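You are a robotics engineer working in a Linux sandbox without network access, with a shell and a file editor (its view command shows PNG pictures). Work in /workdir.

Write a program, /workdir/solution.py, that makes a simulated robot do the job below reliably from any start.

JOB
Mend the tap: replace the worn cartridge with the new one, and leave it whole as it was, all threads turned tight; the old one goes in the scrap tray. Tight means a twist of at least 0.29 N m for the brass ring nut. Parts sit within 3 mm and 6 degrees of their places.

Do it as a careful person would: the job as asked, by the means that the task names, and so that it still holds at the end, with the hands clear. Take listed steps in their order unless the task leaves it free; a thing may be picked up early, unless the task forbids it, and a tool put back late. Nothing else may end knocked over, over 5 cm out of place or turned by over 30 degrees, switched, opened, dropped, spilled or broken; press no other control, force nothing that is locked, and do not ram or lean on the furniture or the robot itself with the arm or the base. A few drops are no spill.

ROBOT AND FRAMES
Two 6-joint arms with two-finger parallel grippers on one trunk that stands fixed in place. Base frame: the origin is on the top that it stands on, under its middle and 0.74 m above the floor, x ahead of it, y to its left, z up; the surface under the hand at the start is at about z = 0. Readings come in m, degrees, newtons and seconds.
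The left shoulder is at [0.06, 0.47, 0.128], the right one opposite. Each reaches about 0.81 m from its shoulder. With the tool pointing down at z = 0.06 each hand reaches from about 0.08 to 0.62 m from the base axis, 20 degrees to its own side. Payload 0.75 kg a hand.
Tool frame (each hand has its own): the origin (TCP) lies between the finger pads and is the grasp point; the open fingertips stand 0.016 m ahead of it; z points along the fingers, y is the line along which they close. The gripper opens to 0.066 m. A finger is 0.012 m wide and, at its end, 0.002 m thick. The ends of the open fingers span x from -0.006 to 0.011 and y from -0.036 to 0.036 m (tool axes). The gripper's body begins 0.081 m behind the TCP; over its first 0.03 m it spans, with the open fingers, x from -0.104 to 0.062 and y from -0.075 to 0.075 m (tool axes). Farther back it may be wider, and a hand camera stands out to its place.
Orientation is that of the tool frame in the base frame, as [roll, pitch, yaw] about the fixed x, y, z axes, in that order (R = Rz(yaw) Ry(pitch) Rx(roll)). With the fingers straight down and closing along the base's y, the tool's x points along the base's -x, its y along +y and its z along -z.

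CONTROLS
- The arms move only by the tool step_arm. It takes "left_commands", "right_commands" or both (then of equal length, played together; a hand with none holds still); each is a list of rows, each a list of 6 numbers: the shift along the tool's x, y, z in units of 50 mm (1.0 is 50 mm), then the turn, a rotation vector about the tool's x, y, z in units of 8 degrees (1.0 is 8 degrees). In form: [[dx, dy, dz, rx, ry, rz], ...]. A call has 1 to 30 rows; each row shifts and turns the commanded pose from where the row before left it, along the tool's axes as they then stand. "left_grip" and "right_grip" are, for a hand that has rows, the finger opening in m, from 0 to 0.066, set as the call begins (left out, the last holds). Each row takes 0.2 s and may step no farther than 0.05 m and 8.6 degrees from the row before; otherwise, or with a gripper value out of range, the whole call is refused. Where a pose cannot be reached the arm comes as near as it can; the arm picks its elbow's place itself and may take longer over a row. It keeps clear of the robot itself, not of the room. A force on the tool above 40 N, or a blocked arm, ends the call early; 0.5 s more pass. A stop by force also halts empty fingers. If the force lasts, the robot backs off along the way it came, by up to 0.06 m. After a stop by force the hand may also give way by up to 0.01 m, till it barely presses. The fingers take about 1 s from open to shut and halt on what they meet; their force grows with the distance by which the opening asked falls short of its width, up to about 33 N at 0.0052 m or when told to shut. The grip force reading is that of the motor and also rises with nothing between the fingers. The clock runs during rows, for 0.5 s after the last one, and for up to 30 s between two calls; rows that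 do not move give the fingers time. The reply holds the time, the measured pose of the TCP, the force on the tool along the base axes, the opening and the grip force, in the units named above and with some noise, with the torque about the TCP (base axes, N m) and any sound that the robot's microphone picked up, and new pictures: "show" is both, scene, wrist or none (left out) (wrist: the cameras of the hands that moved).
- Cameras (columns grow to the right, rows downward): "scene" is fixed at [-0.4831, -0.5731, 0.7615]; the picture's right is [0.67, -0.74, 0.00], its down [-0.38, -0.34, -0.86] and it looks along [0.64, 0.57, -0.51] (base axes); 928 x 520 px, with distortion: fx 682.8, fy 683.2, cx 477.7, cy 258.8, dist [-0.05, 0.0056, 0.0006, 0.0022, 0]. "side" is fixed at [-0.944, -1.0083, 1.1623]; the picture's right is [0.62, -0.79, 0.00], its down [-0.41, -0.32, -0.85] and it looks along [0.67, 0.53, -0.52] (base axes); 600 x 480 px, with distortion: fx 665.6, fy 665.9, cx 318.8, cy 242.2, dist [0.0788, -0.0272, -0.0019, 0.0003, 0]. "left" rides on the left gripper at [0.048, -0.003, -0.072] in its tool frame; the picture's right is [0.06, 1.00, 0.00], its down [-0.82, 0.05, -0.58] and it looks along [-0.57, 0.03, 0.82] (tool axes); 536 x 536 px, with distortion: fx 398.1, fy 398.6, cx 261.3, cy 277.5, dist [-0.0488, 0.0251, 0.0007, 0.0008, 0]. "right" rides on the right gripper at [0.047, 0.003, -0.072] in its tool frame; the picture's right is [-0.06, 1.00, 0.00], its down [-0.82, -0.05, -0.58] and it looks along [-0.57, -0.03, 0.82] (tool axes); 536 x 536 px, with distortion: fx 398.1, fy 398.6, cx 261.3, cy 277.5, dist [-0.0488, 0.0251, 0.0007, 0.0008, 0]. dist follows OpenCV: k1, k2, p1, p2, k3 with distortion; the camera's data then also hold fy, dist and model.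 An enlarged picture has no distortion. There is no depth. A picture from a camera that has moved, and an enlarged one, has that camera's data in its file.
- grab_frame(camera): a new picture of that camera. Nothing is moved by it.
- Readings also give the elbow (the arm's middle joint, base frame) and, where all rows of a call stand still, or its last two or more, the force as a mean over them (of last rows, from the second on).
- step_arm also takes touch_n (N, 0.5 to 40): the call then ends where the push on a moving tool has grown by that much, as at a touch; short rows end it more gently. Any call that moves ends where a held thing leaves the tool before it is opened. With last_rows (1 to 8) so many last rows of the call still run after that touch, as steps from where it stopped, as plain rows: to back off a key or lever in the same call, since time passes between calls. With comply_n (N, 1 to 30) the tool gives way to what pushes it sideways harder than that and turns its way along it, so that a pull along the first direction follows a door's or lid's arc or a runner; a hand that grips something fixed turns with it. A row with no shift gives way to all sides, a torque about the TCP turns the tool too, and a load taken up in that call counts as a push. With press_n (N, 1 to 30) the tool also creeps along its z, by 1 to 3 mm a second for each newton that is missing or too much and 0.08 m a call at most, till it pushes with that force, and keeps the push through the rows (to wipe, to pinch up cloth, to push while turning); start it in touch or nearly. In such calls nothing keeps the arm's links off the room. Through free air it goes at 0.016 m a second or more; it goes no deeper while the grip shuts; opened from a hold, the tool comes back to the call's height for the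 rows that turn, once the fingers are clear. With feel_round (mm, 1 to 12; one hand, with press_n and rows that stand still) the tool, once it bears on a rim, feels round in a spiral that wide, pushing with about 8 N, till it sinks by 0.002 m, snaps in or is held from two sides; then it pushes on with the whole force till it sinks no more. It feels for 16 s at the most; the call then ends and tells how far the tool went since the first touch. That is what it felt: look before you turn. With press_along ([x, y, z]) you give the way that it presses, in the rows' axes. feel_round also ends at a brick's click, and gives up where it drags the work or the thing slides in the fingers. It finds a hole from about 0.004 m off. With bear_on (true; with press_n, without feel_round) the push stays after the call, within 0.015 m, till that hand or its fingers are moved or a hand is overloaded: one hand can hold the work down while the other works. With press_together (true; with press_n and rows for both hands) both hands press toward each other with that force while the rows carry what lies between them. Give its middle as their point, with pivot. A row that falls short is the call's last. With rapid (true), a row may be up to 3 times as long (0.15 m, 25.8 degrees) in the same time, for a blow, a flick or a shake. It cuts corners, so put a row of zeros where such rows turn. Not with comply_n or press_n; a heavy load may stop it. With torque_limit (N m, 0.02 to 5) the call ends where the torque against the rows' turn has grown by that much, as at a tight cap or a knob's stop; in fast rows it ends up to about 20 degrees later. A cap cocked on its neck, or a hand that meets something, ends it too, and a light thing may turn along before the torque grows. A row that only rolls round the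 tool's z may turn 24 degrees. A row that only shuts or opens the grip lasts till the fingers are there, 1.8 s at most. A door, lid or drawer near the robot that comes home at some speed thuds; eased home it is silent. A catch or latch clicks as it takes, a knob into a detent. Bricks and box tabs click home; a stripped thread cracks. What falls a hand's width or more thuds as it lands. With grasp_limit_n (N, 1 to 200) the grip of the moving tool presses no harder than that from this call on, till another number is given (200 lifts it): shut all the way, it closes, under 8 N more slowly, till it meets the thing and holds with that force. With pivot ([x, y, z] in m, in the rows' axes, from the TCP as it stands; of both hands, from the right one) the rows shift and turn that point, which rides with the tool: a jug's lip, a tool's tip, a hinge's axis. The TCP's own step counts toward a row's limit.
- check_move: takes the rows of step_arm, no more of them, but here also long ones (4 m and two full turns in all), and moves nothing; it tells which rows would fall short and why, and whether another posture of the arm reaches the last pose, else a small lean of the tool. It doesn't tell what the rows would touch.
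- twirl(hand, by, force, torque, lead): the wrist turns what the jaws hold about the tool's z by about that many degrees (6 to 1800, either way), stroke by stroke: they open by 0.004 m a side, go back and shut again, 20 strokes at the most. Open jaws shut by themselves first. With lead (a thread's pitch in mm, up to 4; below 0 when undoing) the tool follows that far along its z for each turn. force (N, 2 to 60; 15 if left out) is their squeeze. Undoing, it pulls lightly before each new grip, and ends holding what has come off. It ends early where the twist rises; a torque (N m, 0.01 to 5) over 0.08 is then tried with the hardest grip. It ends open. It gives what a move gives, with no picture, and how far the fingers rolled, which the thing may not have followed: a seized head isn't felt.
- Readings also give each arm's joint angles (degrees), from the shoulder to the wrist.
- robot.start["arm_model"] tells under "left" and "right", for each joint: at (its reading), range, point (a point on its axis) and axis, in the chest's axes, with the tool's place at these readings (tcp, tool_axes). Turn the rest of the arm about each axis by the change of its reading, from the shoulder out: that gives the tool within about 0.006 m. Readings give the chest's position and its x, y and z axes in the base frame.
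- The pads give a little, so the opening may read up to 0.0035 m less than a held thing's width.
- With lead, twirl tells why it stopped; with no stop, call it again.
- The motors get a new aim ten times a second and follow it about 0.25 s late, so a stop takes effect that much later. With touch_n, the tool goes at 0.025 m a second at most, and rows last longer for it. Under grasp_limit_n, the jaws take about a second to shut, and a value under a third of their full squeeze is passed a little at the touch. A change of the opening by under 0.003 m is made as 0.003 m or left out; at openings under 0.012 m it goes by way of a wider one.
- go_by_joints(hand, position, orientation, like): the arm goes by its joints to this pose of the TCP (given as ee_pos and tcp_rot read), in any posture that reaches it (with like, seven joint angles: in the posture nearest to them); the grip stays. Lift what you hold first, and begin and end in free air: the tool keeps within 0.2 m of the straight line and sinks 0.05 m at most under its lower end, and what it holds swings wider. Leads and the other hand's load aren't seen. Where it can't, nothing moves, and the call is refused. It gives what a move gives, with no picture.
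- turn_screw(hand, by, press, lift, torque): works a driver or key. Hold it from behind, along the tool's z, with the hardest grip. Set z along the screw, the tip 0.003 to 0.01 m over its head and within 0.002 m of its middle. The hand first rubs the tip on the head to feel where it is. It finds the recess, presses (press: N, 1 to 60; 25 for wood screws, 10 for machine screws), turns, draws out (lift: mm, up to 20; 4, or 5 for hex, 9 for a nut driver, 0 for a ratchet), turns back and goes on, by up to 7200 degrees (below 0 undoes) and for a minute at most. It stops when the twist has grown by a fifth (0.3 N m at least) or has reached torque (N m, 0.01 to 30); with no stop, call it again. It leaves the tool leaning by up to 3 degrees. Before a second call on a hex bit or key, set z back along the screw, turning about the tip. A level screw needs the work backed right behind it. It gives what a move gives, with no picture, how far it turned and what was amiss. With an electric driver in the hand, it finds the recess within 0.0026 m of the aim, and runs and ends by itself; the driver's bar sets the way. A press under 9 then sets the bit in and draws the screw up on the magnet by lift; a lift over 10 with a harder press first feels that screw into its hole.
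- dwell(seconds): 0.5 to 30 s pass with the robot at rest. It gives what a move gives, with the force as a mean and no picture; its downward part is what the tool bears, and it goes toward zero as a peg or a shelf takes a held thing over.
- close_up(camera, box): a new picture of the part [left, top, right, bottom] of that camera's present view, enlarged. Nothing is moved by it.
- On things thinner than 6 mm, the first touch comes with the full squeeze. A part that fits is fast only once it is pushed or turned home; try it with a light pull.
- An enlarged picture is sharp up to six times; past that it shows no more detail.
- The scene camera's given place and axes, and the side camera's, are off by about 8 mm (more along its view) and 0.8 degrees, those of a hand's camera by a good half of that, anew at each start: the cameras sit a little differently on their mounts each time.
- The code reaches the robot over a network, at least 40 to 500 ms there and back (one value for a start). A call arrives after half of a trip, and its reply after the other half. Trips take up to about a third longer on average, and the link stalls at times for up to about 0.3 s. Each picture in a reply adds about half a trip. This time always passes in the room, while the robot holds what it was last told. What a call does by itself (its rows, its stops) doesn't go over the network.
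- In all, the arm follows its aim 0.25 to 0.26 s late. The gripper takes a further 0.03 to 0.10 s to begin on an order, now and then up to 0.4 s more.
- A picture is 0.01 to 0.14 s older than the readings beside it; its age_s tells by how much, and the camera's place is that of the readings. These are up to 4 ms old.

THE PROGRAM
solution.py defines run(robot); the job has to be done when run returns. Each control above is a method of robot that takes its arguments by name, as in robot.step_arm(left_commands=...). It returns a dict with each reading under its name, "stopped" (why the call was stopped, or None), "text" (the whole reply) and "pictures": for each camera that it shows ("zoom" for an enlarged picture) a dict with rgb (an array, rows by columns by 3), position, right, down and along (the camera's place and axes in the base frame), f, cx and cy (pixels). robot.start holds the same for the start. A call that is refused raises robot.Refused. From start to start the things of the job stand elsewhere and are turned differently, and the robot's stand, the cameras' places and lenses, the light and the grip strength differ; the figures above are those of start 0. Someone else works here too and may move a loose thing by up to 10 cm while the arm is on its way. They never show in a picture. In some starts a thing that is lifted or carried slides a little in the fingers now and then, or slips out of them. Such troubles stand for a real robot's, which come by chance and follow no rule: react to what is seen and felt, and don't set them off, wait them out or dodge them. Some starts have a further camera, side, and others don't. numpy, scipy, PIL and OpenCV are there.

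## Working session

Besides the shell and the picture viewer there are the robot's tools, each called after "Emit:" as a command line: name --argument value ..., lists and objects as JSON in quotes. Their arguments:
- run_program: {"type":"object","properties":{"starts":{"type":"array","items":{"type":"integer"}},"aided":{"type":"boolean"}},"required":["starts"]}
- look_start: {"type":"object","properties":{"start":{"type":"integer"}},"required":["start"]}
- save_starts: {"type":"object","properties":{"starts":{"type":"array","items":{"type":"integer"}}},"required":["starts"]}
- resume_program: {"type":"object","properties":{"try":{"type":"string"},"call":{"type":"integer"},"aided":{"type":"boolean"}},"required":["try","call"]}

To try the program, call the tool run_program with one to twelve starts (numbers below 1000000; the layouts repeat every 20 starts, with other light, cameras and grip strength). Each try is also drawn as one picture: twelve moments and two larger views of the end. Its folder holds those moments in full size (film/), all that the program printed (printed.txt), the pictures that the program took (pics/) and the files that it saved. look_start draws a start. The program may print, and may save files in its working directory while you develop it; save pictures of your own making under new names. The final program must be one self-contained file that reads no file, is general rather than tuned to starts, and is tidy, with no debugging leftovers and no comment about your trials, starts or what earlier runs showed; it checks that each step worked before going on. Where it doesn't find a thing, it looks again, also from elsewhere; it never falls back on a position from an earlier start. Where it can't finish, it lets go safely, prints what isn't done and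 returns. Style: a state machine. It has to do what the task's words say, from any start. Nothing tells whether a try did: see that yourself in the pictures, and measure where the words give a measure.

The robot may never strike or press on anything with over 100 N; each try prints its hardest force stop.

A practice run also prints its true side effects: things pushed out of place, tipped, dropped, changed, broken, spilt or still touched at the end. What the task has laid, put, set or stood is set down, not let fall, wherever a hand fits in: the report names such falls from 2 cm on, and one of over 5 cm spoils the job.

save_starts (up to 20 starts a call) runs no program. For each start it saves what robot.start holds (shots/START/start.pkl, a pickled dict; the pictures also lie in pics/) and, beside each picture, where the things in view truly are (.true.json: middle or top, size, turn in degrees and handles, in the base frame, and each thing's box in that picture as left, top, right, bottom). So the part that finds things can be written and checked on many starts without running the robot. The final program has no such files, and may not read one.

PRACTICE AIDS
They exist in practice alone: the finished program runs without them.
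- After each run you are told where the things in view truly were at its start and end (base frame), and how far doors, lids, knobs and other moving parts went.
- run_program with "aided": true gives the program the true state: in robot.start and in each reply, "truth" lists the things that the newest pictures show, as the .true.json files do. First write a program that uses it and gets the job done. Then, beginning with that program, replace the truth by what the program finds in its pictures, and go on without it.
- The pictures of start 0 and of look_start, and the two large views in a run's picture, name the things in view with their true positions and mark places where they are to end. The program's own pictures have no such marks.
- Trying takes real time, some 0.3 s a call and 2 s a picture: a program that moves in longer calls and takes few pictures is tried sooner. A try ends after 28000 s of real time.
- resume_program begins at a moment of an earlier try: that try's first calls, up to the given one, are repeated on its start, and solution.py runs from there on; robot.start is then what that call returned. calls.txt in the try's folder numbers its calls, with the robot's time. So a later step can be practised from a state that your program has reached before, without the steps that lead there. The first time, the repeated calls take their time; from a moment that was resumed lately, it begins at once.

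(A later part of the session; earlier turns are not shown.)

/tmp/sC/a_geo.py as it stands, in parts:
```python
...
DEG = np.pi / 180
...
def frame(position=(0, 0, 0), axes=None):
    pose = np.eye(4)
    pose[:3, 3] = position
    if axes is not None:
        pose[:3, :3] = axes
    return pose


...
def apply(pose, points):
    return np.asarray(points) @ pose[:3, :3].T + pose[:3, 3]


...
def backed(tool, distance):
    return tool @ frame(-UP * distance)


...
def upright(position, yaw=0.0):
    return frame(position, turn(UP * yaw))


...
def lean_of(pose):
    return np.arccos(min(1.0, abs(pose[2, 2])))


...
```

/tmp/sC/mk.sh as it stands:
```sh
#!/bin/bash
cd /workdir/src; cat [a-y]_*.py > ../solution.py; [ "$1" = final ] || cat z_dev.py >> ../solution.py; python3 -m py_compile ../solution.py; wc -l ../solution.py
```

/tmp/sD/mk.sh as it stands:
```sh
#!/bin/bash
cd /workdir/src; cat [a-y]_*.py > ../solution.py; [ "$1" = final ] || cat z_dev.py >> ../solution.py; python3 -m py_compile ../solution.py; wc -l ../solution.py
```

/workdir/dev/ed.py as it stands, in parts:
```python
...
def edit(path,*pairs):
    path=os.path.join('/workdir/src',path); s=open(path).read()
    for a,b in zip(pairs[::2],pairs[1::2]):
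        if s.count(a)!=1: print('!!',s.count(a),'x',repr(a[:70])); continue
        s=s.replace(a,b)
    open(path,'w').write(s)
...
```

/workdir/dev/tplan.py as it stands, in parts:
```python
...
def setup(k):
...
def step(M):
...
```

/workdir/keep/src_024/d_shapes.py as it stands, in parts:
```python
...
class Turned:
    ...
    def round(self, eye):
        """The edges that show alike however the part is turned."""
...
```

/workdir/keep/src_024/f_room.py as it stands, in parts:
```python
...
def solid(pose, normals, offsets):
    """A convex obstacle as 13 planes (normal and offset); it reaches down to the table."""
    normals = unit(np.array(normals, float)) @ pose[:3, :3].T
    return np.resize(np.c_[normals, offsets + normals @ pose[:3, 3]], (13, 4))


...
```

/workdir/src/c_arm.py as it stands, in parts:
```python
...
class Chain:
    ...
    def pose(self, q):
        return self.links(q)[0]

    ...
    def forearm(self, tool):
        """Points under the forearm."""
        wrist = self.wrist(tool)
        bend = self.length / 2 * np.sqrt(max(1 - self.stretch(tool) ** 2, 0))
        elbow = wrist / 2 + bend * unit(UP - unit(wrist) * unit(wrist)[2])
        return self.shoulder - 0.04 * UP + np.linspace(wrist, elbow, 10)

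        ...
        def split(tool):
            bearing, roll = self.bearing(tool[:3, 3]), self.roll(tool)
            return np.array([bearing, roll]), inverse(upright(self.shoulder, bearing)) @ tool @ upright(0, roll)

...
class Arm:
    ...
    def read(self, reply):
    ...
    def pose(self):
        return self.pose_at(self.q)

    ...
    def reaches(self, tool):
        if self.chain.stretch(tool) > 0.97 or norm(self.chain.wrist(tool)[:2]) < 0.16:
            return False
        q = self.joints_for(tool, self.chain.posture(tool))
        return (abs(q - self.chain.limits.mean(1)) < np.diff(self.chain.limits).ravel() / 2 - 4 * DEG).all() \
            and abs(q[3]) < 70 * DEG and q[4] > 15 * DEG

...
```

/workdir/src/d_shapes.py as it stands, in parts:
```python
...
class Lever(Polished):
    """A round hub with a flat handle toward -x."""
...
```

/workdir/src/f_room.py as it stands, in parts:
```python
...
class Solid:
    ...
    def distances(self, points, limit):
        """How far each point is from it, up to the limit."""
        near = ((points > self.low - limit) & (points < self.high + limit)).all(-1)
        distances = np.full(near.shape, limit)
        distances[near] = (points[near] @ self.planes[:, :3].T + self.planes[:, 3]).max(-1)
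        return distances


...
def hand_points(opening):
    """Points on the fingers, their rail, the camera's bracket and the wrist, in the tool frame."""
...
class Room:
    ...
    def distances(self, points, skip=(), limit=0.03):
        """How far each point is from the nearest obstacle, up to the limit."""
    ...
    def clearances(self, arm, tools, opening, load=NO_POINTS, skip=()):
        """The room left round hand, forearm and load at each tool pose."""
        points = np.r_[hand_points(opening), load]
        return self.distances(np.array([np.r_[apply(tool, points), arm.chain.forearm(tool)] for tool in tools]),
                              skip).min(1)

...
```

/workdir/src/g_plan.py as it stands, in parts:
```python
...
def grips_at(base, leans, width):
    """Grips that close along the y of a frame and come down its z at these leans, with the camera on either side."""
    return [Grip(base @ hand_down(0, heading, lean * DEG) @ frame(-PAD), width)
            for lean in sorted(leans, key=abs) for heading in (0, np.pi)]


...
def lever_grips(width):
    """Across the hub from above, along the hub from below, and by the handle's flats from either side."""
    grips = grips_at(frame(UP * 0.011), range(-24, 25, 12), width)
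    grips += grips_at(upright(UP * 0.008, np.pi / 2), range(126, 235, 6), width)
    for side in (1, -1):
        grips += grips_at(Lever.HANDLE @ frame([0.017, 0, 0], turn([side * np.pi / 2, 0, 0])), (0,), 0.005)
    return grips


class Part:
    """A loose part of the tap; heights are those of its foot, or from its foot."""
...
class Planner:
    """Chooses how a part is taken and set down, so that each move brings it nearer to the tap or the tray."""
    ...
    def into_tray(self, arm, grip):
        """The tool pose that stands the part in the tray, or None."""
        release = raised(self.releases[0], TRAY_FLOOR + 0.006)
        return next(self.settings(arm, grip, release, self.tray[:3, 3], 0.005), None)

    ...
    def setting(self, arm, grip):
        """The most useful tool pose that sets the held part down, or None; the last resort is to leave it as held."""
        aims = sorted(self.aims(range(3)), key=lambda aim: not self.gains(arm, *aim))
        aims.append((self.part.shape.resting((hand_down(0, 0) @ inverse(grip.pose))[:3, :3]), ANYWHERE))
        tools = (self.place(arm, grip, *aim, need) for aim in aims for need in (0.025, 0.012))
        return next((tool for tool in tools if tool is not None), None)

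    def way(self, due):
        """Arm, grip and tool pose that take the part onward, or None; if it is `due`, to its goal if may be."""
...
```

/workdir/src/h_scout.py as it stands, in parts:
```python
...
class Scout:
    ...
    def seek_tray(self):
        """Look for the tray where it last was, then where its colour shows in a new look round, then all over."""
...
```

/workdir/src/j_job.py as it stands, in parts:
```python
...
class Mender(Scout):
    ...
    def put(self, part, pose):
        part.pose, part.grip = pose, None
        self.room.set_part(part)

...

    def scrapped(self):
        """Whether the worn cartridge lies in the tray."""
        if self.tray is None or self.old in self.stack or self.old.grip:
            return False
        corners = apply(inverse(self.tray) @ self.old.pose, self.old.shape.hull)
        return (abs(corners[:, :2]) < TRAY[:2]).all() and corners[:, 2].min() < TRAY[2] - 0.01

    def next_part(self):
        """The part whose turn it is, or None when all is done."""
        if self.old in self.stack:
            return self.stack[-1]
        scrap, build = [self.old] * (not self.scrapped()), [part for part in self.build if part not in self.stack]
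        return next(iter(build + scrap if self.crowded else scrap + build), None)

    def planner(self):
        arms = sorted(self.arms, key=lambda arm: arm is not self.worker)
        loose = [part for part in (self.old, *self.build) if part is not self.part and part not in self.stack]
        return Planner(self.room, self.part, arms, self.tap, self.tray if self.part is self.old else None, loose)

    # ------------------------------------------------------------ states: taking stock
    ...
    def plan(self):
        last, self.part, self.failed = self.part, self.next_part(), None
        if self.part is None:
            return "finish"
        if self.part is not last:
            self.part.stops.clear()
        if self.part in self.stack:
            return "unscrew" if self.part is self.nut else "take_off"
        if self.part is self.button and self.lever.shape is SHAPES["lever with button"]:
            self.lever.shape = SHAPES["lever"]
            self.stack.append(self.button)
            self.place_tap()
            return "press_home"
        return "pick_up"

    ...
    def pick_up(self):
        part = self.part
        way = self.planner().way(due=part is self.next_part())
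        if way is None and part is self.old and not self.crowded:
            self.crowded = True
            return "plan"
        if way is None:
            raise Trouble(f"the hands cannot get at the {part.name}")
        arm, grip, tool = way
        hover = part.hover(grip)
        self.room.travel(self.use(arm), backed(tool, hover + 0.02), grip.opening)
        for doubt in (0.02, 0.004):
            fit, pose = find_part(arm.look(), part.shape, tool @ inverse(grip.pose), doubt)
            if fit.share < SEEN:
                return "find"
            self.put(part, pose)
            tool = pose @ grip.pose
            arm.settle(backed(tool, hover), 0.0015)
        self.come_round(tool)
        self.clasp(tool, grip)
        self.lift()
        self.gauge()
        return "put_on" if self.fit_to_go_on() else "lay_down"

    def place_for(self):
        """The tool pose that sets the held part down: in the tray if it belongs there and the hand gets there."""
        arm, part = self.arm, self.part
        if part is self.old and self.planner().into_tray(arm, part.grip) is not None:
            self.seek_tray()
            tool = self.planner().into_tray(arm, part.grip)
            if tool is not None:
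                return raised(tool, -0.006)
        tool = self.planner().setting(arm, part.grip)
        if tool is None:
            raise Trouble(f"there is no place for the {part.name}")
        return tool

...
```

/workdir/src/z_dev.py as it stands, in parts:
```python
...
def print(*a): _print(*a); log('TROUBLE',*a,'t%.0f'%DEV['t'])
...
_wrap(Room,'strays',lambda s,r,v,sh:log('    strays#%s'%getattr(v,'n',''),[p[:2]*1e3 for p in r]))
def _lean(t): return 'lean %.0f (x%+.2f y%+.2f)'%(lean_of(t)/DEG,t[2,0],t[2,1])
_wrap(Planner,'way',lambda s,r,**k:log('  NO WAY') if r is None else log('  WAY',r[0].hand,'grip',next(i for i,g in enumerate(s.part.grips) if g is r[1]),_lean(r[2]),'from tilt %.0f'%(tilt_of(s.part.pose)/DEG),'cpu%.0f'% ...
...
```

```bash
cd /workdir; cat dev/tplan.py; cat dev/tmargin.py; cat dev/smoke.py; ls shots | tr '\n' ' '; cat src/a_geo.py | sed -n 1,157p
```

```text
# offline planner test: tplan.py nominal|fall layouts...
import sys,glob,time,pickle,json
for f in sorted(glob.glob('/workdir/src/[a-y]_*.py')): exec(open(f).read())
np.set_printoptions(precision=0, suppress=True, linewidth=200)
def truth(k):
    T={}
    for f in glob.glob(f'/workdir/shots/{k}/pics/*.true.json'):
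        for t in json.load(open(f))['things']: T.setdefault(t['name'],{}).update(t)
    return T
def fake_move(arm,*targets,grip=None,**k):
    for p in arm.chain.course([arm.pose,*targets],0.04): arm.q=arm.joints_for(p,arm.q)
    assert norm(step_of(inverse(arm.pose)@targets[-1]))<1e-3,'IK'
    lim=arm.chain.limits
    if ((arm.q<lim[:,0])|(arm.q>lim[:,1])).any(): print('   LIMIT',arm.q/DEG)
    if grip is not None: arm.width=grip
Arm.move=fake_move
def setup(k):
    st=pickle.load(open(f'/workdir/shots/{k}/start.pkl','rb')); M=Mender(type('R',(),dict(start=st))); T=truth(k)
    tap=upright(np.r_[T['chrome dome']['centre'][:2],0],(T['chrome dome']['yaw']+90)*DEG)
    M.survey=type('S',(),dict(tap=tap)); M.place_tap()
    L=T['tap leaflet']; M.room.set_leaflet(upright(np.r_[L['centre'][:2],0],(L['yaw']+90)*DEG))
    t=T.get('scrap tray',dict(top=[0.2,-0.25],yaw=0)); M.tray=upright(np.r_[t['top'][:2],0],t['yaw']*DEG); M.room.set_tray(M.tray)
    V=[View(p) for p in st['pictures'].values()]
    M.room.chart(V,tap); M.put(M.new,upright(np.r_[T['new cartridge']['centre'][:2],0]))
    M.worker=M.nearest(tap[:3,3]+[0,1e-4,0]); M.arm=M.worker
    for a in M.arms: M.park(a)
    M.seek_tray=lambda:None
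    return M
def hold(M,tool,grip):
    p=M.part; fake_move(M.arm,tool); p.grip=p.taken=grip; M.arm.load=p.load(grip); M.arm.width=grip.width; M.room.solids.pop(p.name,None)
    foot=p.shape.lowest(M.held_pose()); rise=M.stack_top()+.014-foot if M.over_tap(M.held_pose()) else .03
    if p in M.stack: M.stack.remove(p)
    fake_move(M.arm,M.arm.chain.drawn_in(raised(tool,rise)))
def lay(M):
    p,arm=M.part,M.arm; tool=M.place_for(); pose=tool@inverse(p.grip.pose)
    M.room.travel(arm,raised(tool,0.045 if p is M.old else .025)); fake_move(arm,tool); g=p.grip; arm.width=g.opening; arm.load=NO_POINTS
    p.stops.append(pose); t=tilt_of(pose); rest=min(p.shape.rests(),key=lambda a:abs(tilt_of(a)-t)+(0.5 if tilt_of(a)>t+.02 else 0))
    if abs(tilt_of(rest)-t)>DEG:
        ax=unit(np.cross(UP,pose[:3,2])); A=turn(ax*(tilt_of(rest)-t))@pose[:3,:3]
        pose=frame(apply(pose,p.shape.middle)*[1,1,0])@p.shape.resting(A)
    M.put(p,pose); fake_move(arm,backed(tool,p.hover(g)))
    return '>%s%s t%.0f l%.0f'%(arm.hand[0],pose[:2,3]*100,t/DEG,lean_of(tool)/DEG)
def pick(M):
    p=M.part; way=M.planner().way(due=p is M.next_part())
    if way is None:
        if p is M.old and not M.crowded: M.crowded=True; return None
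        raise Trouble('cannot get at '+p.name)
    arm,grip,tool=way
    M.room.travel(M.use(arm),backed(tool,p.hover(grip)+.02),grip.opening); hold(M,tool,grip)
    return '<%s l%.0f'%(arm.hand[0],lean_of(tool)/DEG)
def step(M):
    last=M.part; p=M.part=M.next_part()
    if p is not last: p.stops.clear()
    if p in M.stack:
        if p is M.nut: lo,hi=M.stroke(); tool=M.nut_tool(hi); M.use(M.worker); s='stroke%.0f '%((hi-lo)/DEG)
        else: tool=M.stance(p.tools(p.pose,p.straight),p.straight.opening); s=''
        M.room.travel(M.arm,at_height(tool,max(M.stack_top()+TIP+.014,tool[2,3]+p.hover(p.straight))),p.straight.opening); hold(M,tool,p.straight)
        return s+lay(M)
    s=pick(M)
    if s is None: return 'DEFER'
    if not M.fit_to_go_on(): return s+lay(M)
    tool=M.stance(p.tools(M.seat(p),p.grip),p.grip.opening,M.arm.load); seat=tool@inverse(p.grip.pose)
    M.room.travel(M.arm,at_height(seat,M.stack_top()+.014)@p.grip.pose); fake_move(M.arm,tool); M.stack.append(p); M.arm.load=NO_POINTS; M.put(p,M.seat(p)); fake_move(M.arm,backed(tool,p.hover(p.straight)))
    return s+'ON'
if __name__=='__main__':
  for k in map(int,sys.argv[2:]):
    t0=time.time(); M=setup(k); out=[]
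    try:
        while M.next_part() and len(out)<24: p=M.next_part(); out.append(p.name[:4]+':'+step(M))
    except Trouble as e: out.append('TROUBLE %s'%e)
    print(k,M.worker.hand,'%.0fs'%(time.time()-t0),' '.join(x.replace(' t0 l0','').replace(' l0','') for x in out),flush=True)
import sys; ks=list(map(int,sys.argv[1:]))
exec(open('/workdir/dev/tplan.py').read().split("if __name__")[0])
_truth=truth
def prod_ok(M,part):
    M.part=part; prod=hand_down(UP*(part.seat+part.ledge+TIP),0)@frame([-0.0034,0,0])
    tool=M.stance(round_about(M.tap[:3,3],prod),part.prod)
    M.room.travel(M.arm,raised(tool,part.bite+part.shape.height-part.ledge+0.012),part.prod)
def top_ok(M,part):
    arm,point=M.worker,apply(M.seat(part),UP*0.02)
    rolls=[wrap(yaw_of(M.tap)+side-arm.chain.bearing(point))/DEG for side in (np.pi,2.4,-2.4)]
    if not any(M.room.route(arm,t,OPEN) for t in M.outlooks(arm,point,0.1,0,rolls)[:4]): raise Trouble('top view '+part.name)
for k in ks:
  for dx,dy in ((0.01,0.01),(0.01,-0.01),(-0.01,0.01),(-0.01,-0.01)):
   for w in ((0,1) if k==8 else (0,)):
    def truth(k):
        T=_truth(k)
        for t in T.values():
            for key in ('centre','top'):
                if key in t: t[key]=[t[key][0]+dx,t[key][1]+dy,0]
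        return T
    M=setup(k); M.worker=M.arm=M.arms[w]; out=[]
    try:
        while M.next_part() and len(out)<24:
            p=M.next_part(); out.append(p.name[:4]+':'+step(M))
            if out[-1].endswith('ON'):
                if p.prod: prod_ok(M,p)
                top_ok(M,p)
        r='ok %d'%len(out) if not M.next_part() else 'LOOP '+' '.join(out[-4:])
    except Trouble as e: r='TROUBLE %s after %s'%(e,out[-1:])
    if not r.startswith('ok 1') or k==8 or M.crowded: print(k,dx,dy,w,r,' '.join(out[5:]) if M.crowded else '',flush=True)
# runs solution.py against a frozen robot, to catch plain crashes
import pickle,runpy,os,signal
os.makedirs('/tmp/smoke',exist_ok=True); os.chdir('/tmp/smoke')
st=pickle.load(open('/workdir/shots/0/start.pkl','rb'))
class R:
    start=st
    class Refused(Exception): pass
    def step_arm(s,**k): return dict(st,stopped=None)
    def grab_frame(s,camera): return dict(st)
signal.alarm(40); signal.signal(signal.SIGALRM,lambda *a:(print('ran 40 s'),os._exit(0)))
runpy.run_path('/workdir/solution.py')['run'](R())
0 1 10 11 12 13 14 15 16 17 18 19 2 3 4 5 6 7 8 9 """Mend the tap: strip it, scrap the worn cartridge, fit the new one and build it up again.

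Each arm is calibrated against the tap with its hand camera. Things are located by fitting their outlines to the
pictures, contacts are made by feel, and a state machine (`Mender`) strings the steps together.
"""

from collections import Counter
from contextlib import suppress
from functools import lru_cache
from itertools import islice
from typing import NamedTuple

import cv2
import numpy as np
from scipy.optimize import least_squares
from scipy.spatial import ConvexHull
from scipy.spatial.transform import Rotation

DEG = np.pi / 180
UP = np.array([0.0, 0.0, 1.0])


class Trouble(Exception):
    """A step did not work."""


# ---------------------------------------------------------------- poses (4 x 4 matrices)

def unit(v):
    return v / (np.linalg.norm(v, axis=-1, keepdims=True) + 1e-15)


def norm(v):
    return float(np.linalg.norm(v))


def turn(rotvec):
    return Rotation.from_rotvec(rotvec).as_matrix()


def turn_of(matrix):
    return Rotation.from_matrix(matrix).as_rotvec()


def wrap(angle):
    return (angle + np.pi) % (2 * np.pi) - np.pi


def frame(position=(0, 0, 0), axes=None):
    pose = np.eye(4)
    pose[:3, 3] = position
    if axes is not None:
        pose[:3, :3] = axes
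    return pose


def inverse(pose):
    return frame(-pose[:3, :3].T @ pose[:3, 3], pose[:3, :3].T)


def apply(pose, points):
    return np.asarray(points) @ pose[:3, :3].T + pose[:3, 3]


def nudge(step):
    """The pose of a shift step[:3] and a rotation vector step[3:]."""
    return frame(step[:3], turn(step[3:]))


def step_of(pose):
    return np.r_[pose[:3, 3], turn_of(pose[:3, :3])]


def raised(pose, height):
    return frame(UP * height) @ pose


def backed(tool, distance):
    return tool @ frame(-UP * distance)


def at_height(pose, height):
    return raised(pose, height - pose[2, 3])


def upright(position, yaw=0.0):
    return frame(position, turn(UP * yaw))


def yaw_of(pose):
    return np.arctan2(pose[1, 0], pose[0, 0])


def apart(one, other):
    """The level distance between two poses."""
    return norm(one[:2, 3] - other[:2, 3])


def hand_down(position, heading, lean=0.0):
    """Tool pose with the camera looking toward `heading`, the fingers leaning that way by `lean`."""
    return frame(position, turn(UP * heading) @ turn([0, np.pi - lean, 0]))


def heading_of(tool):
    return np.arctan2(-tool[0, 1], tool[1, 1])


def toward(heading):
    return np.array([np.cos(heading), np.sin(heading), 0.0])


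def lean_of(pose):
    return np.arccos(min(1.0, abs(pose[2, 2])))


def tilt_of(pose):
    return np.arccos(np.clip(pose[2, 2], -1, 1))


def between(start, end, share):
    swing = turn_of(end[:3, :3] @ start[:3, :3].T)
    return frame(start[:3, 3] + share * (end[:3, 3] - start[:3, 3]), turn(swing * share) @ start[:3, :3])


def rigid(matrix):
    left, _, right = np.linalg.svd(matrix)
    return left @ right


def jacobian(function, point, steps):
    base = function(point)
    return np.array([(function(point + step) - base) / norm(step) for step in np.diag(steps)]).T


def grid(*ranges):
    return np.stack(np.meshgrid(*ranges, indexing="ij"), -1).reshape(-1, len(ranges))


def span(reach, stride):
    """Evenly spaced values from -reach to reach, with 0 among them."""
    count = int(np.ceil(reach / stride - 1e-6))
    return np.linspace(-reach, reach, 2 * count + 1)


def nudges(x=(0,), y=(0,), z=(0,), roll=(0,), pitch=(0,), yaw=(0,)):
    """The poses of all combinations of the given shifts and turns."""
    steps = grid(x, y, z, roll, pitch, yaw).astype(float)
    poses = np.tile(np.eye(4), (len(steps), 1, 1))
    poses[:, :3, 3], poses[:, :3, :3] = steps[:, :3], turn(steps[:, 3:])
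    return poses


def spread_of(shift, angle):
    """The covariance of a nudge."""
    return np.diag(np.r_[np.broadcast_to(shift, 3), np.broadcast_to(angle, 3)] ** 2)
```

```bash
cd /workdir; cat > dev/tbridge.py <<'E'
import sys
exec(open('/workdir/dev/tplan.py').read().split("if __name__")[0])
def edge_grips():
    return [g for x in (0.015,0.0,-0.015) for g in grips_at(Lever.HANDLE@frame([x,0,0]),range(-36,37,12),0.0194)]
for extra in (0,1):
    M=setup(16); 
    if extra: M.lever.grips+=edge_grips()
    M.part=M.button; step(M)
    M.stack.remove(M.lever); M.put(M.lever,upright([-0.0104,0.0613,0.046],-118*DEG))
    while True:
        M.part=M.lever; t=time.time(); w=M.planner().way(due=False)
        print(extra,[p.name for p in M.stack][-1:],None if w is None else (w[0].hand,[g is w[1] for g in M.lever.grips].index(True),'lean %.0f'%(lean_of(w[2])/DEG),'gap %.1f'%(1e3*M.room.clearances(w[0],[w[2]],w[1].opening,skip=('lever',))[0])),'%.1fs'%(time.time()-t))
        if not M.stack: break
        step(M)
E
python3 dev/tbridge.py
```

```text
0 ['dome'] None 0.1s
0 ['white ring'] None 0.1s
0 ['ring nut'] None 0.1s
0 ['worn cartridge'] None 0.1s
0 [] None 0.1s
1 ['dome'] ('left', 56, 'lean 4', 'gap 2.4') 0.3s
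1 ['white ring'] ('left', 56, 'lean 4', 'gap 2.4') 0.3s
1 ['ring nut'] ('left', 56, 'lean 4', 'gap 2.4') 0.3s
1 ['worn cartridge'] ('left', 56, 'lean 4', 'gap 2.4') 0.2s
1 [] ('left', 56, 'lean 4', 'gap 3.1') 0.2s
```

```bash
cd /workdir; grep -n "^PAD\|^TIP\|PAD =\|TIP =" src/*.py; PYTHONPATH=/workdir/dev python3 - <<'E'
from ed import *
edit('g_plan.py',
'''    """Across the hub from above, along the hub from below, and by the handle's flats from either side."""
''','''    """Across the hub from above, along the hub from below, and by the handle's flats or its edges."""
''',
'''(0,), 0.005)
    return grips
''','''(0,), 0.005)
    for along in (0.015, 0.0, -0.015):
        grips += grips_at(Lever.HANDLE @ frame([along, 0, 0]), range(-36, 37, 12), 0.019)
    return grips
''')
edit('j_job.py',
'''    def scrapped(self):
''','''    def loose(self):
        return [part for part in (self.old, *self.build) if part not in self.stack]

    def against_tap(self, part):
        """Whether the loose part lies on the tap's plate or spout, or leans on them."""
        points = apply(part.pose, part.shape.hull)
        return any(solid.distances(points, 0.01).min() < 0.004 for solid in self.room.solids["tap"])

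    def scrapped(self):
''',
'''    def planner(self):
        arms = sorted(self.arms, key=lambda arm: arm is not self.worker)
        loose = [part for part in (self.old, *self.build) if part is not self.part and part not in self.stack]
        return Planner(self.room, self.part, arms, self.tap, self.tray if self.part is self.old else None, loose)
''','''    def planner(self, part):
        arms = sorted(self.arms, key=lambda arm: arm is not self.worker)
        others = [other for other in self.loose() if other is not part]
        return Planner(self.room, part, arms, self.tap, self.tray if part is self.old else None, others)
''',
'''        last, self.part, self.failed = self.part, self.next_part(), None
''','''        """Choose the next part; one that has fallen against the tap goes first, as soon as a hand can get at it."""
        fallen = (part for part in filter(self.against_tap, self.loose()) if self.planner(part).way(due=False))
        last, self.part, self.failed = self.part, next(fallen, self.next_part()), None
''',
'''way = self.planner().way(due''','''way = self.planner(part).way(due''',
'''        if part is self.old and self.planner().into_tray(arm, part.grip) is not None:
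            self.seek_tray()
            tool = self.planner().into_tray(arm, part.grip)
''','''        if part is self.old and self.planner(part).into_tray(arm, part.grip) is not None:
            self.seek_tray()
            tool = self.planner(part).into_tray(arm, part.grip)
''',
'''tool = self.planner().setting(''','''tool = self.planner(part).setting(''')
E
grep -n "planner()" src/*.py dev/*.py | cut -c1-80; sed -i 's/M\.planner()/M.planner(M.part)/g' dev/*.py; sed -n '/^def find_mount/,$p' src/b_cam.py | head -5; grep -n -B2 -A22 "^TIP\|^PAD" src/b_cam.py | head -70
```

```text
src/b_cam.py:285:TIP = 0.016
src/b_cam.py:286:PAD = np.array([0.003, 0, 0.011])       # the middle of the pads' ends
dev/tbridge.py:11:        M.part=M.lever; t=time.time(); w=M.planner().way(due=F
dev/thand.py:8:        p=M.part=M.old; M.stack.remove(p); M.room.solids.pop(p.na
dev/tplan.py:44:    p=M.part; way=M.planner().way(due=p is M.next_part())
def find_mount(view, tool, width):
    """The camera's true pose in the tool frame, from the fingers' outlines; None where they are not made out."""
    def outline(eye):
        return sum((line_edges(eye, start * mirror, end * mirror, outward * mirror, count, DARK) for mirror in MIRRORS
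                    for (start, end, outward), count in zip(finger_lines(width), (16, 8, 12))), NO_EDGES)
283-# ---------------------------------------------------------------- the fingers, in the tool frame
284-
285:TIP = 0.016
286:PAD = np.array([0.003, 0, 0.011])       # the middle of the pads' ends
287-MIRRORS = (np.array([1, -1, 1]), np.array([1, 1, 1]))
288-
289-
290-def finger_lines(width):
291-    """One finger's three outlines as (start, end, outward); the other finger is its mirror image."""
292-    y = width / 2 - 0.0002
293-    back, back_way = np.array([-0.0023, y, TIP]), np.array([-0.371, 0.1047, -1])
294-    flank, flank_way = np.array([0.00766, y + 0.0018, TIP]), np.array([0.197, 0.4446, -1])
295-    return ((back + 0.002 * back_way, back + 0.04 * back_way, [-0.3, -1, 0]),
296-            ([-0.0008, y, TIP], [0.0076, y + 0.0002, TIP + 0.0003], [0, -1, 0.3]),
297-            (flank + 0.001 * flank_way, flank + 0.014 * flank_way, [1, 0.3, 1]))
298-
299-
300-def hide_fingers(view, mount, width):
301-    for mirror in MIRRORS:
302-        (back, low, _), _, (flank, high, _) = finger_lines(width)
303-        corners = np.array([back + 1.6 * (low - back), [-0.0026, width / 2, TIP], [0.0094, width / 2, TIP],
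304-                            [0.0094, width / 2 + 0.002, TIP], flank + 3 * (high - flank)])
305-        pixels = view.project(apply(inverse(mount), corners * mirror))
306-        aside = pixels[-1, 0] + 400 * mirror[1]
307-        polygon = np.r_[pixels, [[aside, pixels[-1, 1]], [aside, 2000], [pixels[0, 0], 2000]]]
308-        cv2.fillPoly(view.hidden, [np.round(polygon).astype(np.int32)], 1.0)
```

```bash
cd /workdir; sed -i 's/Lever.HANDLE @ frame(\[along, 0, 0\])/Lever.HANDLE @ frame([along, 0, -0.002])/' src/g_plan.py; sed -i 's/^for extra in (0,1):/for extra in (0,):/' dev/tbridge.py; python3 dev/tbridge.py; python3 dev/tplan.py nominal 0 8 10 16 | cut -c1-260; src/mk.sh; python3 dev/smoke.py
```

```text
0 ['dome'] ('left', 56, 'lean 4', 'gap 1.1') 0.3s
0 ['white ring'] ('left', 56, 'lean 4', 'gap 1.1') 0.3s
0 ['ring nut'] ('left', 56, 'lean 4', 'gap 1.1') 0.3s
0 ['worn cartridge'] ('left', 56, 'lean 4', 'gap 1.1') 0.3s
0 [] ('left', 56, 'lean 4', 'gap 1.1') 0.3s
0 left 2s butt:>l[30. 38.] leve:>l[ 5. 30.] dome:>l[22.  2.] whit:>l[27. 31.] ring:stroke220 >l[33.  3.] worn:>l[14. -0.] worn:<r>r[ 29. -18.] new :<lON ring:<lON whit:<lON dome:<lON leve:<lON butt:<lON
8 left 3s butt:>l[14. 22.] leve:>l[10. 14.] dome:>l[19. 16.] whit:>l[36. 10.] ring:stroke220 >l[ 5. 20.] worn:>l[11. -7.] worn:<r>r[ 34. -11.] new :<lON ring:<lON whit:<lON dome:<lON leve:<lON butt:<lON
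10 left 6s butt:>l[ 4. 29.] leve:>l[20.  2.] dome:>l[-3. 28.] whit:>l[26. 68.] ring:stroke220 >l[42. 64.] worn:>l[  4. -10.] t6 l6 worn:<r>r[ 12. -19.] new :<lON ring:<lON whit:<lON dome:<lON leve:<lON butt:<lON
16 left 3s butt:>l[13. 30.] leve:>l[-5. 29.] dome:>l[ 5. 28.] whit:>l[19. -1.] ring:stroke220 >l[30. 60.] worn:>l[18.  6.] worn:<r>r[ 12. -14.] new :<lON ring:<lON whit:<lON dome:<lON leve:<lON butt:<lON
2475 ../solution.py
```

```bash
cd /workdir; cat > /tmp/t.py <<'E'
import sys
exec(open('/workdir/dev/tplan.py').read().split("if __name__")[0])
M=setup(16); M.part=M.button; step(M)
M.stack.remove(M.lever); M.put(M.lever,upright([-0.0104,0.0613,0.046],-118*DEG)); arm=M.arms[0]
for i,g in enumerate(M.lever.grips):
    if g.width!=0.019: continue
    tool=M.lever.pose@g.pose; out=[]
    for t in (tool,backed(tool,.05)):
        P=np.r_[apply(t,hand_points(g.opening)),arm.chain.forearm(t)]
        d=sorted((round(1e3*s.distances(P,.03).min(),1),n+str(j),int(s.distances(P,.03).argmin())) for n,S in M.room.solids.items() if n!='lever' for j,s in enumerate(S))
        out.append(d[:2])
    if min(out[0][0][0],out[1][0][0])>-6: print(i,'lean %.0f'%(lean_of(tool)/DEG),arm.reaches(tool),str(out).replace('np.float64',''))
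E
python3 /tmp/t.py
```

```text
54 lean 8 True [[((-0.7), 'worn cartridge2', 122), ((4.2), 'tap1', 21)], [((6.1), 'robot2', 166), ((27.3), 'tap1', 4)]]
56 lean 4 True [[((1.1), 'tap1', 21), ((1.3), 'dome2', 122)], [((17.5), 'dome0', 24), ((19.3), 'dome1', 24)]]
68 lean 8 True [[((-5.6), 'tap1', 13), ((4.1), 'worn cartridge2', 128)], [((20.0), 'dome0', 24), ((20.6), 'robot2', 166)]]
```

Emit:
run_program --starts '[316,320,321,322,324,330,336]' --aided true

```text
start 316: the program ran to its end; ended at 2202 s after 1033 calls; force stops 0; side effects: none; picture: runs/043_start316/film.png
truly, at the start (base frame, m): new cartridge middle [0.088, 0.007, 0.038], turned 142.0 degrees; chrome dome middle [0.07, 0.15, 0.12], turned -90.0 degrees; tap lever middle [0.033, 0.15, 0.157], turned -90.0 degrees; red index button middle [0.07, 0.15, 0.168], turned -90.0 degrees; scrap tray top [0.12, -0.144, 0.004], turned -83.0 degrees; tap leaflet middle [0.311, 0.277, 0.133], turned -80.0 degrees
truly, at the end (base frame, m): chrome dome middle [0.07, 0.15, 0.12], turned -82.0 degrees; tap lever middle [0.035, 0.139, 0.158], turned -72.0 degrees; red index button middle [0.043, 0.345, 0.008], turned -49.0 degrees; worn cartridge middle [0.119, -0.146, 0.042], turned -104.0 degrees; scrap tray top [0.12, -0.144, 0.004], turned -83.0 degrees; tap leaflet middle [0.311, 0.277, 0.133], turned -80.0 degrees
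lay_down: the left arm was stopped: stopped in row 18 (left hand): the held thing left the tool; the commanded pose is now the measured one
The ring nut is tight at 0.52 N m.
pick_up: the fingers do not have the button
lay_down: the left arm was stopped: stopped in row 21 (left hand): the held thing left the tool; the commanded pose is now the measured one
pick_up: the left hand does not get to its place
pick_up: the left hand does not get to its place
pick_up: the left hand does not get to its place
Not done: the button is not on the tap.

start 320: the program ran to its end; ended at 1415 s after 782 calls; force stops 0; side effects: none; picture: runs/043_start320/film.png
truly, at the start (base frame, m): new cartridge middle [0.138, 0.089, 0.038], turned 42.0 degrees; chrome dome middle [0.27, 0.15, 0.12], turned -90.0 degrees; tap lever middle [0.233, 0.15, 0.157], turned -90.0 degrees; red index button middle [0.27, 0.15, 0.168], turned -90.0 degrees; scrap tray top [0.293, -0.181, 0.004], turned -101.0 degrees; tap leaflet middle [0.479, 0.342, 0.133], turned -95.0 degrees; scrap tray middle [0.293, -0.181, 0.015], turned -101.0 degrees
truly, at the end (base frame, m): new cartridge middle [0.27, 0.15, 0.12], turned 79.0 degrees; chrome dome middle [0.27, 0.15, 0.12], turned -1.0 degrees; tap lever middle [0.233, 0.15, 0.157], turned -90.0 degrees; red index button middle [0.27, 0.15, 0.168], turned -90.0 degrees; worn cartridge middle [0.29, -0.182, 0.042], turned -134.0 degrees; scrap tray top [0.293, -0.181, 0.004], turned -101.0 degrees; tap leaflet middle [0.479, 0.342, 0.133], turned -95.0 degrees; scrap tray middle [0.293, -0.181, 0.015], turned -101.0 degrees
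The ring nut is tight at 0.55 N m.
The tap is mended and the worn cartridge is in the scrap tray.

start 321: the program ran to its end; ended at 1414 s after 735 calls; force stops 0; side effects: none; picture: runs/043_start321/film.png
truly, at the start (base frame, m): new cartridge middle [0.26, -0.007, 0.038], turned -89.0 degrees; chrome dome middle [0.32, 0.1, 0.12], turned -90.0 degrees; tap lever middle [0.283, 0.1, 0.157], turned -90.0 degrees; red index button middle [0.32, 0.1, 0.168], turned -90.0 degrees; scrap tray top [0.173, -0.117, 0.004], turned -77.0 degrees; scrap tray middle [0.173, -0.117, 0.015], turned -77.0 degrees; tap leaflet middle [0.563, 0.433, 0.133], turned -105.0 degrees
truly, at the end (base frame, m): new cartridge middle [0.32, 0.1, 0.12], turned -74.0 degrees; chrome dome middle [0.32, 0.1, 0.12], turned -92.0 degrees; tap lever middle [0.283, 0.1, 0.157], turned -90.0 degrees; red index button middle [0.32, 0.1, 0.168], turned -93.0 degrees; worn cartridge middle [0.172, -0.122, 0.042], turned -105.0 degrees; scrap tray top [0.173, -0.117, 0.004], turned -77.0 degrees; tap leaflet middle [0.563, 0.433, 0.133], turned -105.0 degrees
The ring nut is tight at 0.50 N m.
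The tap is mended and the worn cartridge is in the scrap tray.

start 322: the program ran to its end; ended at 1208 s after 745 calls; force stops 0; side effects: none; picture: runs/043_start322/film.png
truly, at the start (base frame, m): new cartridge middle [0.397, -0.054, 0.038], turned -160.0 degrees; chrome dome middle [0.27, 0.05, 0.12], turned -90.0 degrees; tap lever middle [0.233, 0.05, 0.157], turned -90.0 degrees; red index button middle [0.27, 0.05, 0.168], turned -90.0 degrees; scrap tray top [0.163, -0.151, 0.004], turned -65.0 degrees; scrap tray middle [0.163, -0.151, 0.015], turned -65.0 degrees; tap leaflet middle [0.449, 0.35, 0.133], turned -98.0 degrees
truly, at the end (base frame, m): chrome dome middle [0.27, 0.05, 0.12], turned -91.0 degrees; tap lever middle [0.233, 0.05, 0.157], turned -90.0 degrees; red index button middle [0.27, 0.05, 0.168], turned -93.0 degrees; worn cartridge middle [0.162, -0.154, 0.042], turned -138.0 degrees; scrap tray top [0.163, -0.151, 0.004], turned -65.0 degrees; tap leaflet middle [0.449, 0.35, 0.133], turned -98.0 degrees
The ring nut is tight at 0.53 N m.
The tap is mended and the worn cartridge is in the scrap tray.

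start 324: the program ran to its end; ended at 1357 s after 841 calls; force stops 0; side effects: none; picture: runs/043_start324/film.png
truly, at the start (base frame, m): new cartridge middle [0.425, -0.004, 0.038], turned 91.0 degrees; chrome dome middle [0.32, 0.1, 0.12], turned -90.0 degrees; tap lever middle [0.283, 0.1, 0.157], turned -90.0 degrees; red index button middle [0.32, 0.1, 0.168], turned -90.0 degrees; scrap tray top [0.211, -0.121, 0.004], turned -111.0 degrees; scrap tray middle [0.211, -0.121, 0.015], turned -111.0 degrees; tap leaflet middle [0.494, 0.382, 0.133], turned -81.0 degrees
truly, at the end (base frame, m): new cartridge middle [0.32, 0.1, 0.12], turned 91.0 degrees; chrome dome middle [0.32, 0.1, 0.12], turned -92.0 degrees; tap lever middle [0.283, 0.1, 0.157], turned -90.0 degrees; red index button middle [0.32, 0.1, 0.168], turned -75.0 degrees; worn cartridge middle [0.207, -0.126, 0.042], turned -137.0 degrees; scrap tray top [0.211, -0.121, 0.004], turned -111.0 degrees; tap leaflet middle [0.494, 0.382, 0.133], turned -81.0 degrees
The ring nut is tight at 0.53 N m.
The tap is mended and the worn cartridge is in the scrap tray.

start 330: the program ran to its end; ended at 1556 s after 759 calls; force stops 0; side effects: none; picture: runs/043_start330/film.png
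truly, at the start (base frame, m): new cartridge middle [0.101, -0.023, 0.038], turned 1.0 degrees; chrome dome middle [0.07, 0.15, 0.12], turned -90.0 degrees; tap lever middle [0.033, 0.15, 0.157], turned -90.0 degrees; red index button middle [0.07, 0.15, 0.168], turned -90.0 degrees; scrap tray top [0.119, -0.186, 0.004], turned -54.0 degrees; tap leaflet middle [0.29, 0.335, 0.133], turned -101.0 degrees
truly, at the end (base frame, m): new cartridge middle [0.07, 0.15, 0.12], turned -45.0 degrees; chrome dome middle [0.07, 0.15, 0.12], turned -90.0 degrees; tap lever middle [0.033, 0.151, 0.157], turned -92.0 degrees; red index button middle [0.07, 0.15, 0.168], turned -180.0 degrees; worn cartridge middle [0.116, -0.186, 0.042], turned 74.0 degrees; scrap tray top [0.119, -0.186, 0.004], turned -54.0 degrees; tap leaflet middle [0.29, 0.335, 0.133], turned -101.0 degrees
The ring nut is tight at 0.48 N m.
The tap is mended and the worn cartridge is in the scrap tray.

start 336: the program ran to its end; ended at 1810 s after 967 calls; force stops 0; side effects: none; picture: runs/043_start336/film.png
truly, at the start (base frame, m): new cartridge middle [0.088, 0.007, 0.038], turned 142.0 degrees; chrome dome middle [0.07, 0.15, 0.12], turned -90.0 degrees; tap lever middle [0.033, 0.15, 0.157], turned -90.0 degrees; red index button middle [0.07, 0.15, 0.168], turned -90.0 degrees; tap leaflet middle [0.311, 0.277, 0.133], turned -80.0 degrees
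truly, at the end (base frame, m): chrome dome middle [0.07, 0.15, 0.12], turned -86.0 degrees; tap lever middle [0.033, 0.15, 0.157], turned -90.0 degrees; red index button middle [0.07, 0.15, 0.168], turned -97.0 degrees; worn cartridge middle [0.12, -0.144, 0.042], turned -91.0 degrees; scrap tray top [0.12, -0.144, 0.004], turned -83.0 degrees; tap leaflet middle [0.311, 0.277, 0.133], turned -80.0 degrees
lay_down: the left arm was stopped: stopped in row 19 (left hand): the held thing left the tool; the commanded pose is now the measured one
lay_down: the right arm was stopped: stopped in row 2 (right hand): the held thing left the tool; the commanded pose is now the measured one
The ring nut is tight at 0.48 N m.
pick_up: the left hand does not get to its place
put_on: the left arm was stopped: stopped in row 19 (left hand): the held thing left the tool; the commanded pose is now the measured one
The tap is mended and the worn cartridge is in the scrap tray.
```

```bash
cd /workdir; grep -v "^      step\|^    travel\|^    settle\|^    spin\|^    grip\|fit#\|    share" runs/043_start316/log.txt | sed -n '/== take_stock/,$p' | cut -c1-210 | awk 'NR<=400' | grep -n "" | sed -n '1,60p'
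```

```text
1:== take_stock  t127 cpu14
2:    find_leaflet (array([316.5, 272.8]), -80, np.float64(0.43))
3:    find_tray (np.float64(1.0), array([ 118.9, -145.5]), -84)
4:  MADE OUT [28, 29, 30] 46 0.86 [88.4  6.5 37. ] tilt 0 cpu 1 [([0.088, 0.007, 0.038], 0)]
5:  lever yaw 0.0 errors [array([-0.3,  0.8, -0.3,  2. ,  0.3,  1.2, -0. , -0.2,  0.5]), array([ 0.9,  1.1, -0.8, -2.5,  0.2,  3.5, -0. , -0. ,  1.2])]
6:== take_off button t167 cpu23
7:    ! t181 None ['heard: pop']
8:    push to 193.0 (25,) left -1.2 [ -1.6  -0.9 194.2] tilt[-0.  -0.1] hd-90 F -3.3 held [ -1.6  -0.7 169.2] tilt[0.  0.1] hd90
9:    part#32 0.66 d [ 0.3 -0.2 -0.4] [0.  0.  0.5] at [  0.3  -0.2 139.6] tilt[0. 0.] hd1 tilt 0 [([0.069, 0.151, 0.217], 0.209, -90.0, 0)]
10:    part#32 0.16 d [-1.5  4.1 -1.8] [0.  0.  0.4] at [ -1.5   4.1 187.1] tilt[0. 0.] hd0 tilt 0 [([0.069, 0.151, 0.217], 0.209, -90.0, 0)]
11:    held#33 0.92  d [ 0.1 -0.2  0.1] [-0.  -0.   0.2] tilt 0 [([0.069, 0.151, 0.218], 0.21, -90.0, 0)]
12:== lay_down button t188 cpu23
13:  PLACE left [130.2 299.8  25.1] lean 0 (x+0.00 y-0.00) tilt 0 cpu23
14:    ! t194 stopped in row 18 (left hand): the held thing left the tool; the commanded pose is now the measured one ['heard: thud', 'stopped in row 18 (left hand): the held thing left the tool; the commanded pos
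15:    FORGET [ 21.5  22.9 -41.6  -0.3  17.7   5.7] [ 67.1 -31.2 138.6  -1.6  72.5  -8.9]
16:TROUBLE lay_down: the left arm was stopped: stopped in row 18 (left hand): the held thing left the tool; the commanded pose is now the measured one t194
17:== recover button t194 cpu23
18:== find button t201 cpu23
19:    strays#34 [array([103.6, 312.7])]
20:  MADE OUT [35, 36] 84 0.73 [103.6 312.7   7.3] tilt 180 cpu 2 [([0.103, 0.316, 0.008], 180)]
21:== take_off lever t216 cpu26
22:    ! t232 None ['heard: pop']
23:    push to 170.6 (25,) left -0.1 [ -0.3   0.7 170.7] tilt[-0.  0.] hd180 F -5.1 held [  0.1   0.7 148.1] tilt[ 0. -0.] hd-0
24:    held#37 0.82  d [-0.2 -0.2  0.7] [ 0.1  0.2 -0.4] tilt 0 [([0.033, 0.151, 0.188], 0.171, -90.0, 0)]
25:== lay_down lever t238 cpu26
26:  PLACE left [-87.4 271.4  23.3] lean 0 (x-0.00 y+0.00) tilt 0 cpu26
27:    held#38 0.68  d [-0.2 -0.1  1.1] [ 0.   0.3 -0.6] tilt 0 [([-0.105, 0.243, 0.042], 0.024, -30.0, 1)]
28:    push to 3.6 (4,) left 18.8 [-157.9  123.6   22.4] tilt[-0.2 -0.4] hd-121 F 19.1 held [-158.1  123.6   -1.2] tilt[0.1 0.1] hd60
29:    part#39 0.81 d [ 0.4 -0.   0.7] [-0.   0.  -0.1] at [-157.7  123.6   -0.4] tilt[-0.  0.] hd60 tilt 0 [([-0.106, 0.24, 0.017], 0.0, -30.0, 0)]
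30:== take_off dome t272 cpu27
31:    ! t285 None ['heard: pop']
32:    push to 140.6 (25,) left -0.6 [ -0.1   0.1 141.2] tilt[0.1 0.2] hd-90 F -3.4 held [  0.   -0.1 108.6] tilt[-0.1 -0.2] hd90
33:    held#40 0.86  d [ 0.6 -0.2 -0.5] [0.1 0.3 0.2] tilt 0 [([0.07, 0.15, 0.19], 0.171, -90.0, 0)]
34:== lay_down dome t292 cpu27
35:  PLACE left [ 19.9 270.   32. ] lean 0 (x-0.01 y+0.00) tilt 0 cpu27
36:    held#41 0.92  d [ 0.3 -0.2 -0.3] [0.1 0.1 0.1] tilt 1 [([0.02, 0.274, 0.043], 0.023, 121.0, 1)]
37:    push to 12.2 (4,) left 19.9 [-50.3 122.1  32.1] tilt[-0.1  0. ] hd120 F 19.2 held [-50.2 122.2  -0.1] tilt[-0. -0.] hd-60
38:    part#42 0.93 d [ 0.  -0.7  1.2] [ 0.  -0.  -0.4] at [-50.1 121.    1. ] tilt[ 0. -0.] hd-60 tilt 0 [([0.019, 0.269, 0.02], 0.0, 120.0, 0)]
39:== take_off white ring t318 cpu28
40:    push to 147.0 (25,) left -1.0 [  0.1   2.  148. ] tilt[-0.1 -0.1] hd-90 F -5.0 held [  0.1   0.5 130.1] tilt[0.1 0.1] hd90
41:    held#43 0.65  d [ 0.5 -0.1  0.1] [-0.1 -0.1  0.2] tilt 1 [([0.069, 0.153, 0.176], 0.171, -90.0, 0)]
42:== lay_down white ring t344 cpu28
43:  PLACE left [200.4   0.9  18. ] lean 0 (x+0.00 y-0.00) tilt 0 cpu29
44:    held#44 0.69  d [ 0.3 -0.1  0.3] [-0.1 -0.5  0.1] tilt 1 [([0.202, 0.003, 0.031], 0.027, -105.0, 0)]
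45:    push to -1.8 (4,) left 20.1 [ 130.6 -146.4   18.4] tilt[0.1 0.1] hd-105 F 10.5 held [ 130.2 -147.5    0.1] tilt[-0.1  0.4] hd75
46:    part#45 0.91 d [-0.4 -0.2  0.1] [ 0.  -0.   0.7] at [ 129.9 -147.7    0.1] tilt[-0.  0.] hd76 tilt 0 [([0.201, 0.002, 0.005], 0.0, -105.0, 0)]
47:== unscrew ring nut t375 cpu29
48:    push to 130.8 (8,) left 8.8 [ -0.    0.6 122. ] tilt[-0.   0.1] hd21 F -15.7 held [ -0.2   0.6 103.9] tilt[ 0.  -0.1] hd-159
49:    push to 131.6 (8,) left 7.1 [ -0.3   0.7 124.6] tilt[0.2 0.2] hd22 F -19.1 held [ -0.4   0.7 104.7] tilt[-0.2 -0.2] hd-158
50:    push to 132.4 (8,) left 7.8 [ -0.1   0.6 124.7] tilt[0.2 0.1] hd21 F -12.7 held [ -0.3   0.5 105.6] tilt[-0.2 -0.1] hd-159
51:    push to 133.2 (8,) left 7.2 [ -0.4   0.7 126.1] tilt[0.1 0.1] hd21 F -19.1 held [ -0.3   0.7 106.7] tilt[-0.1 -0.1] hd-159
52:    push to 134.0 (8,) left 0.6 [ -0.6   1.  133.4] tilt[0.1 0.4] hd22 F -4.5 held [ -0.5   1.2 115.1] tilt[-0.1 -0.4] hd-158
53:    held#46 0.80  d [-0.7 -0.   0.1] [ 0.1  0.8 -0.1] tilt 0 [([0.07, 0.152, 0.18], 0.17, -73.0, 0)]
54:== lay_down ring nut t508 cpu30
55:  PLACE left [209.3 599.3  18.4] lean 1 (x-0.01 y+0.00) tilt 0 cpu30
56:    held#47 0.77  d [-0.9 -0.1  0. ] [ 0.1  0.2 -0.1] tilt 1 [([0.212, 0.604, 0.036], 0.026, -49.0, 1)]
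57:    push to -1.7 (4,) left 19.7 [139.7 453.3  18. ] tilt[0.2 0.5] hd46 F 18.6 held [140.5 454.1  -0.3] tilt[-0.1 -0.2] hd-134
58:    part#48 0.85 d [0.1 0.2 0.4] [ 0. -0. -0.] at [140.6 454.4   0.3] tilt[ 0. -0.] hd-135 tilt 0 [([0.208, 0.603, 0.01], 0.0, -48.0, 0)]
59:== take_off worn cartridge t546 cpu31
60:    push to 169.5 (25,) left -1.4 [ -0.6   0.7 170.9] tilt[ 0.2 -0.2] hd-90 F -2.6 held [ -0.5   0.7 114.4] tilt[-0.2  0.2] hd90
```

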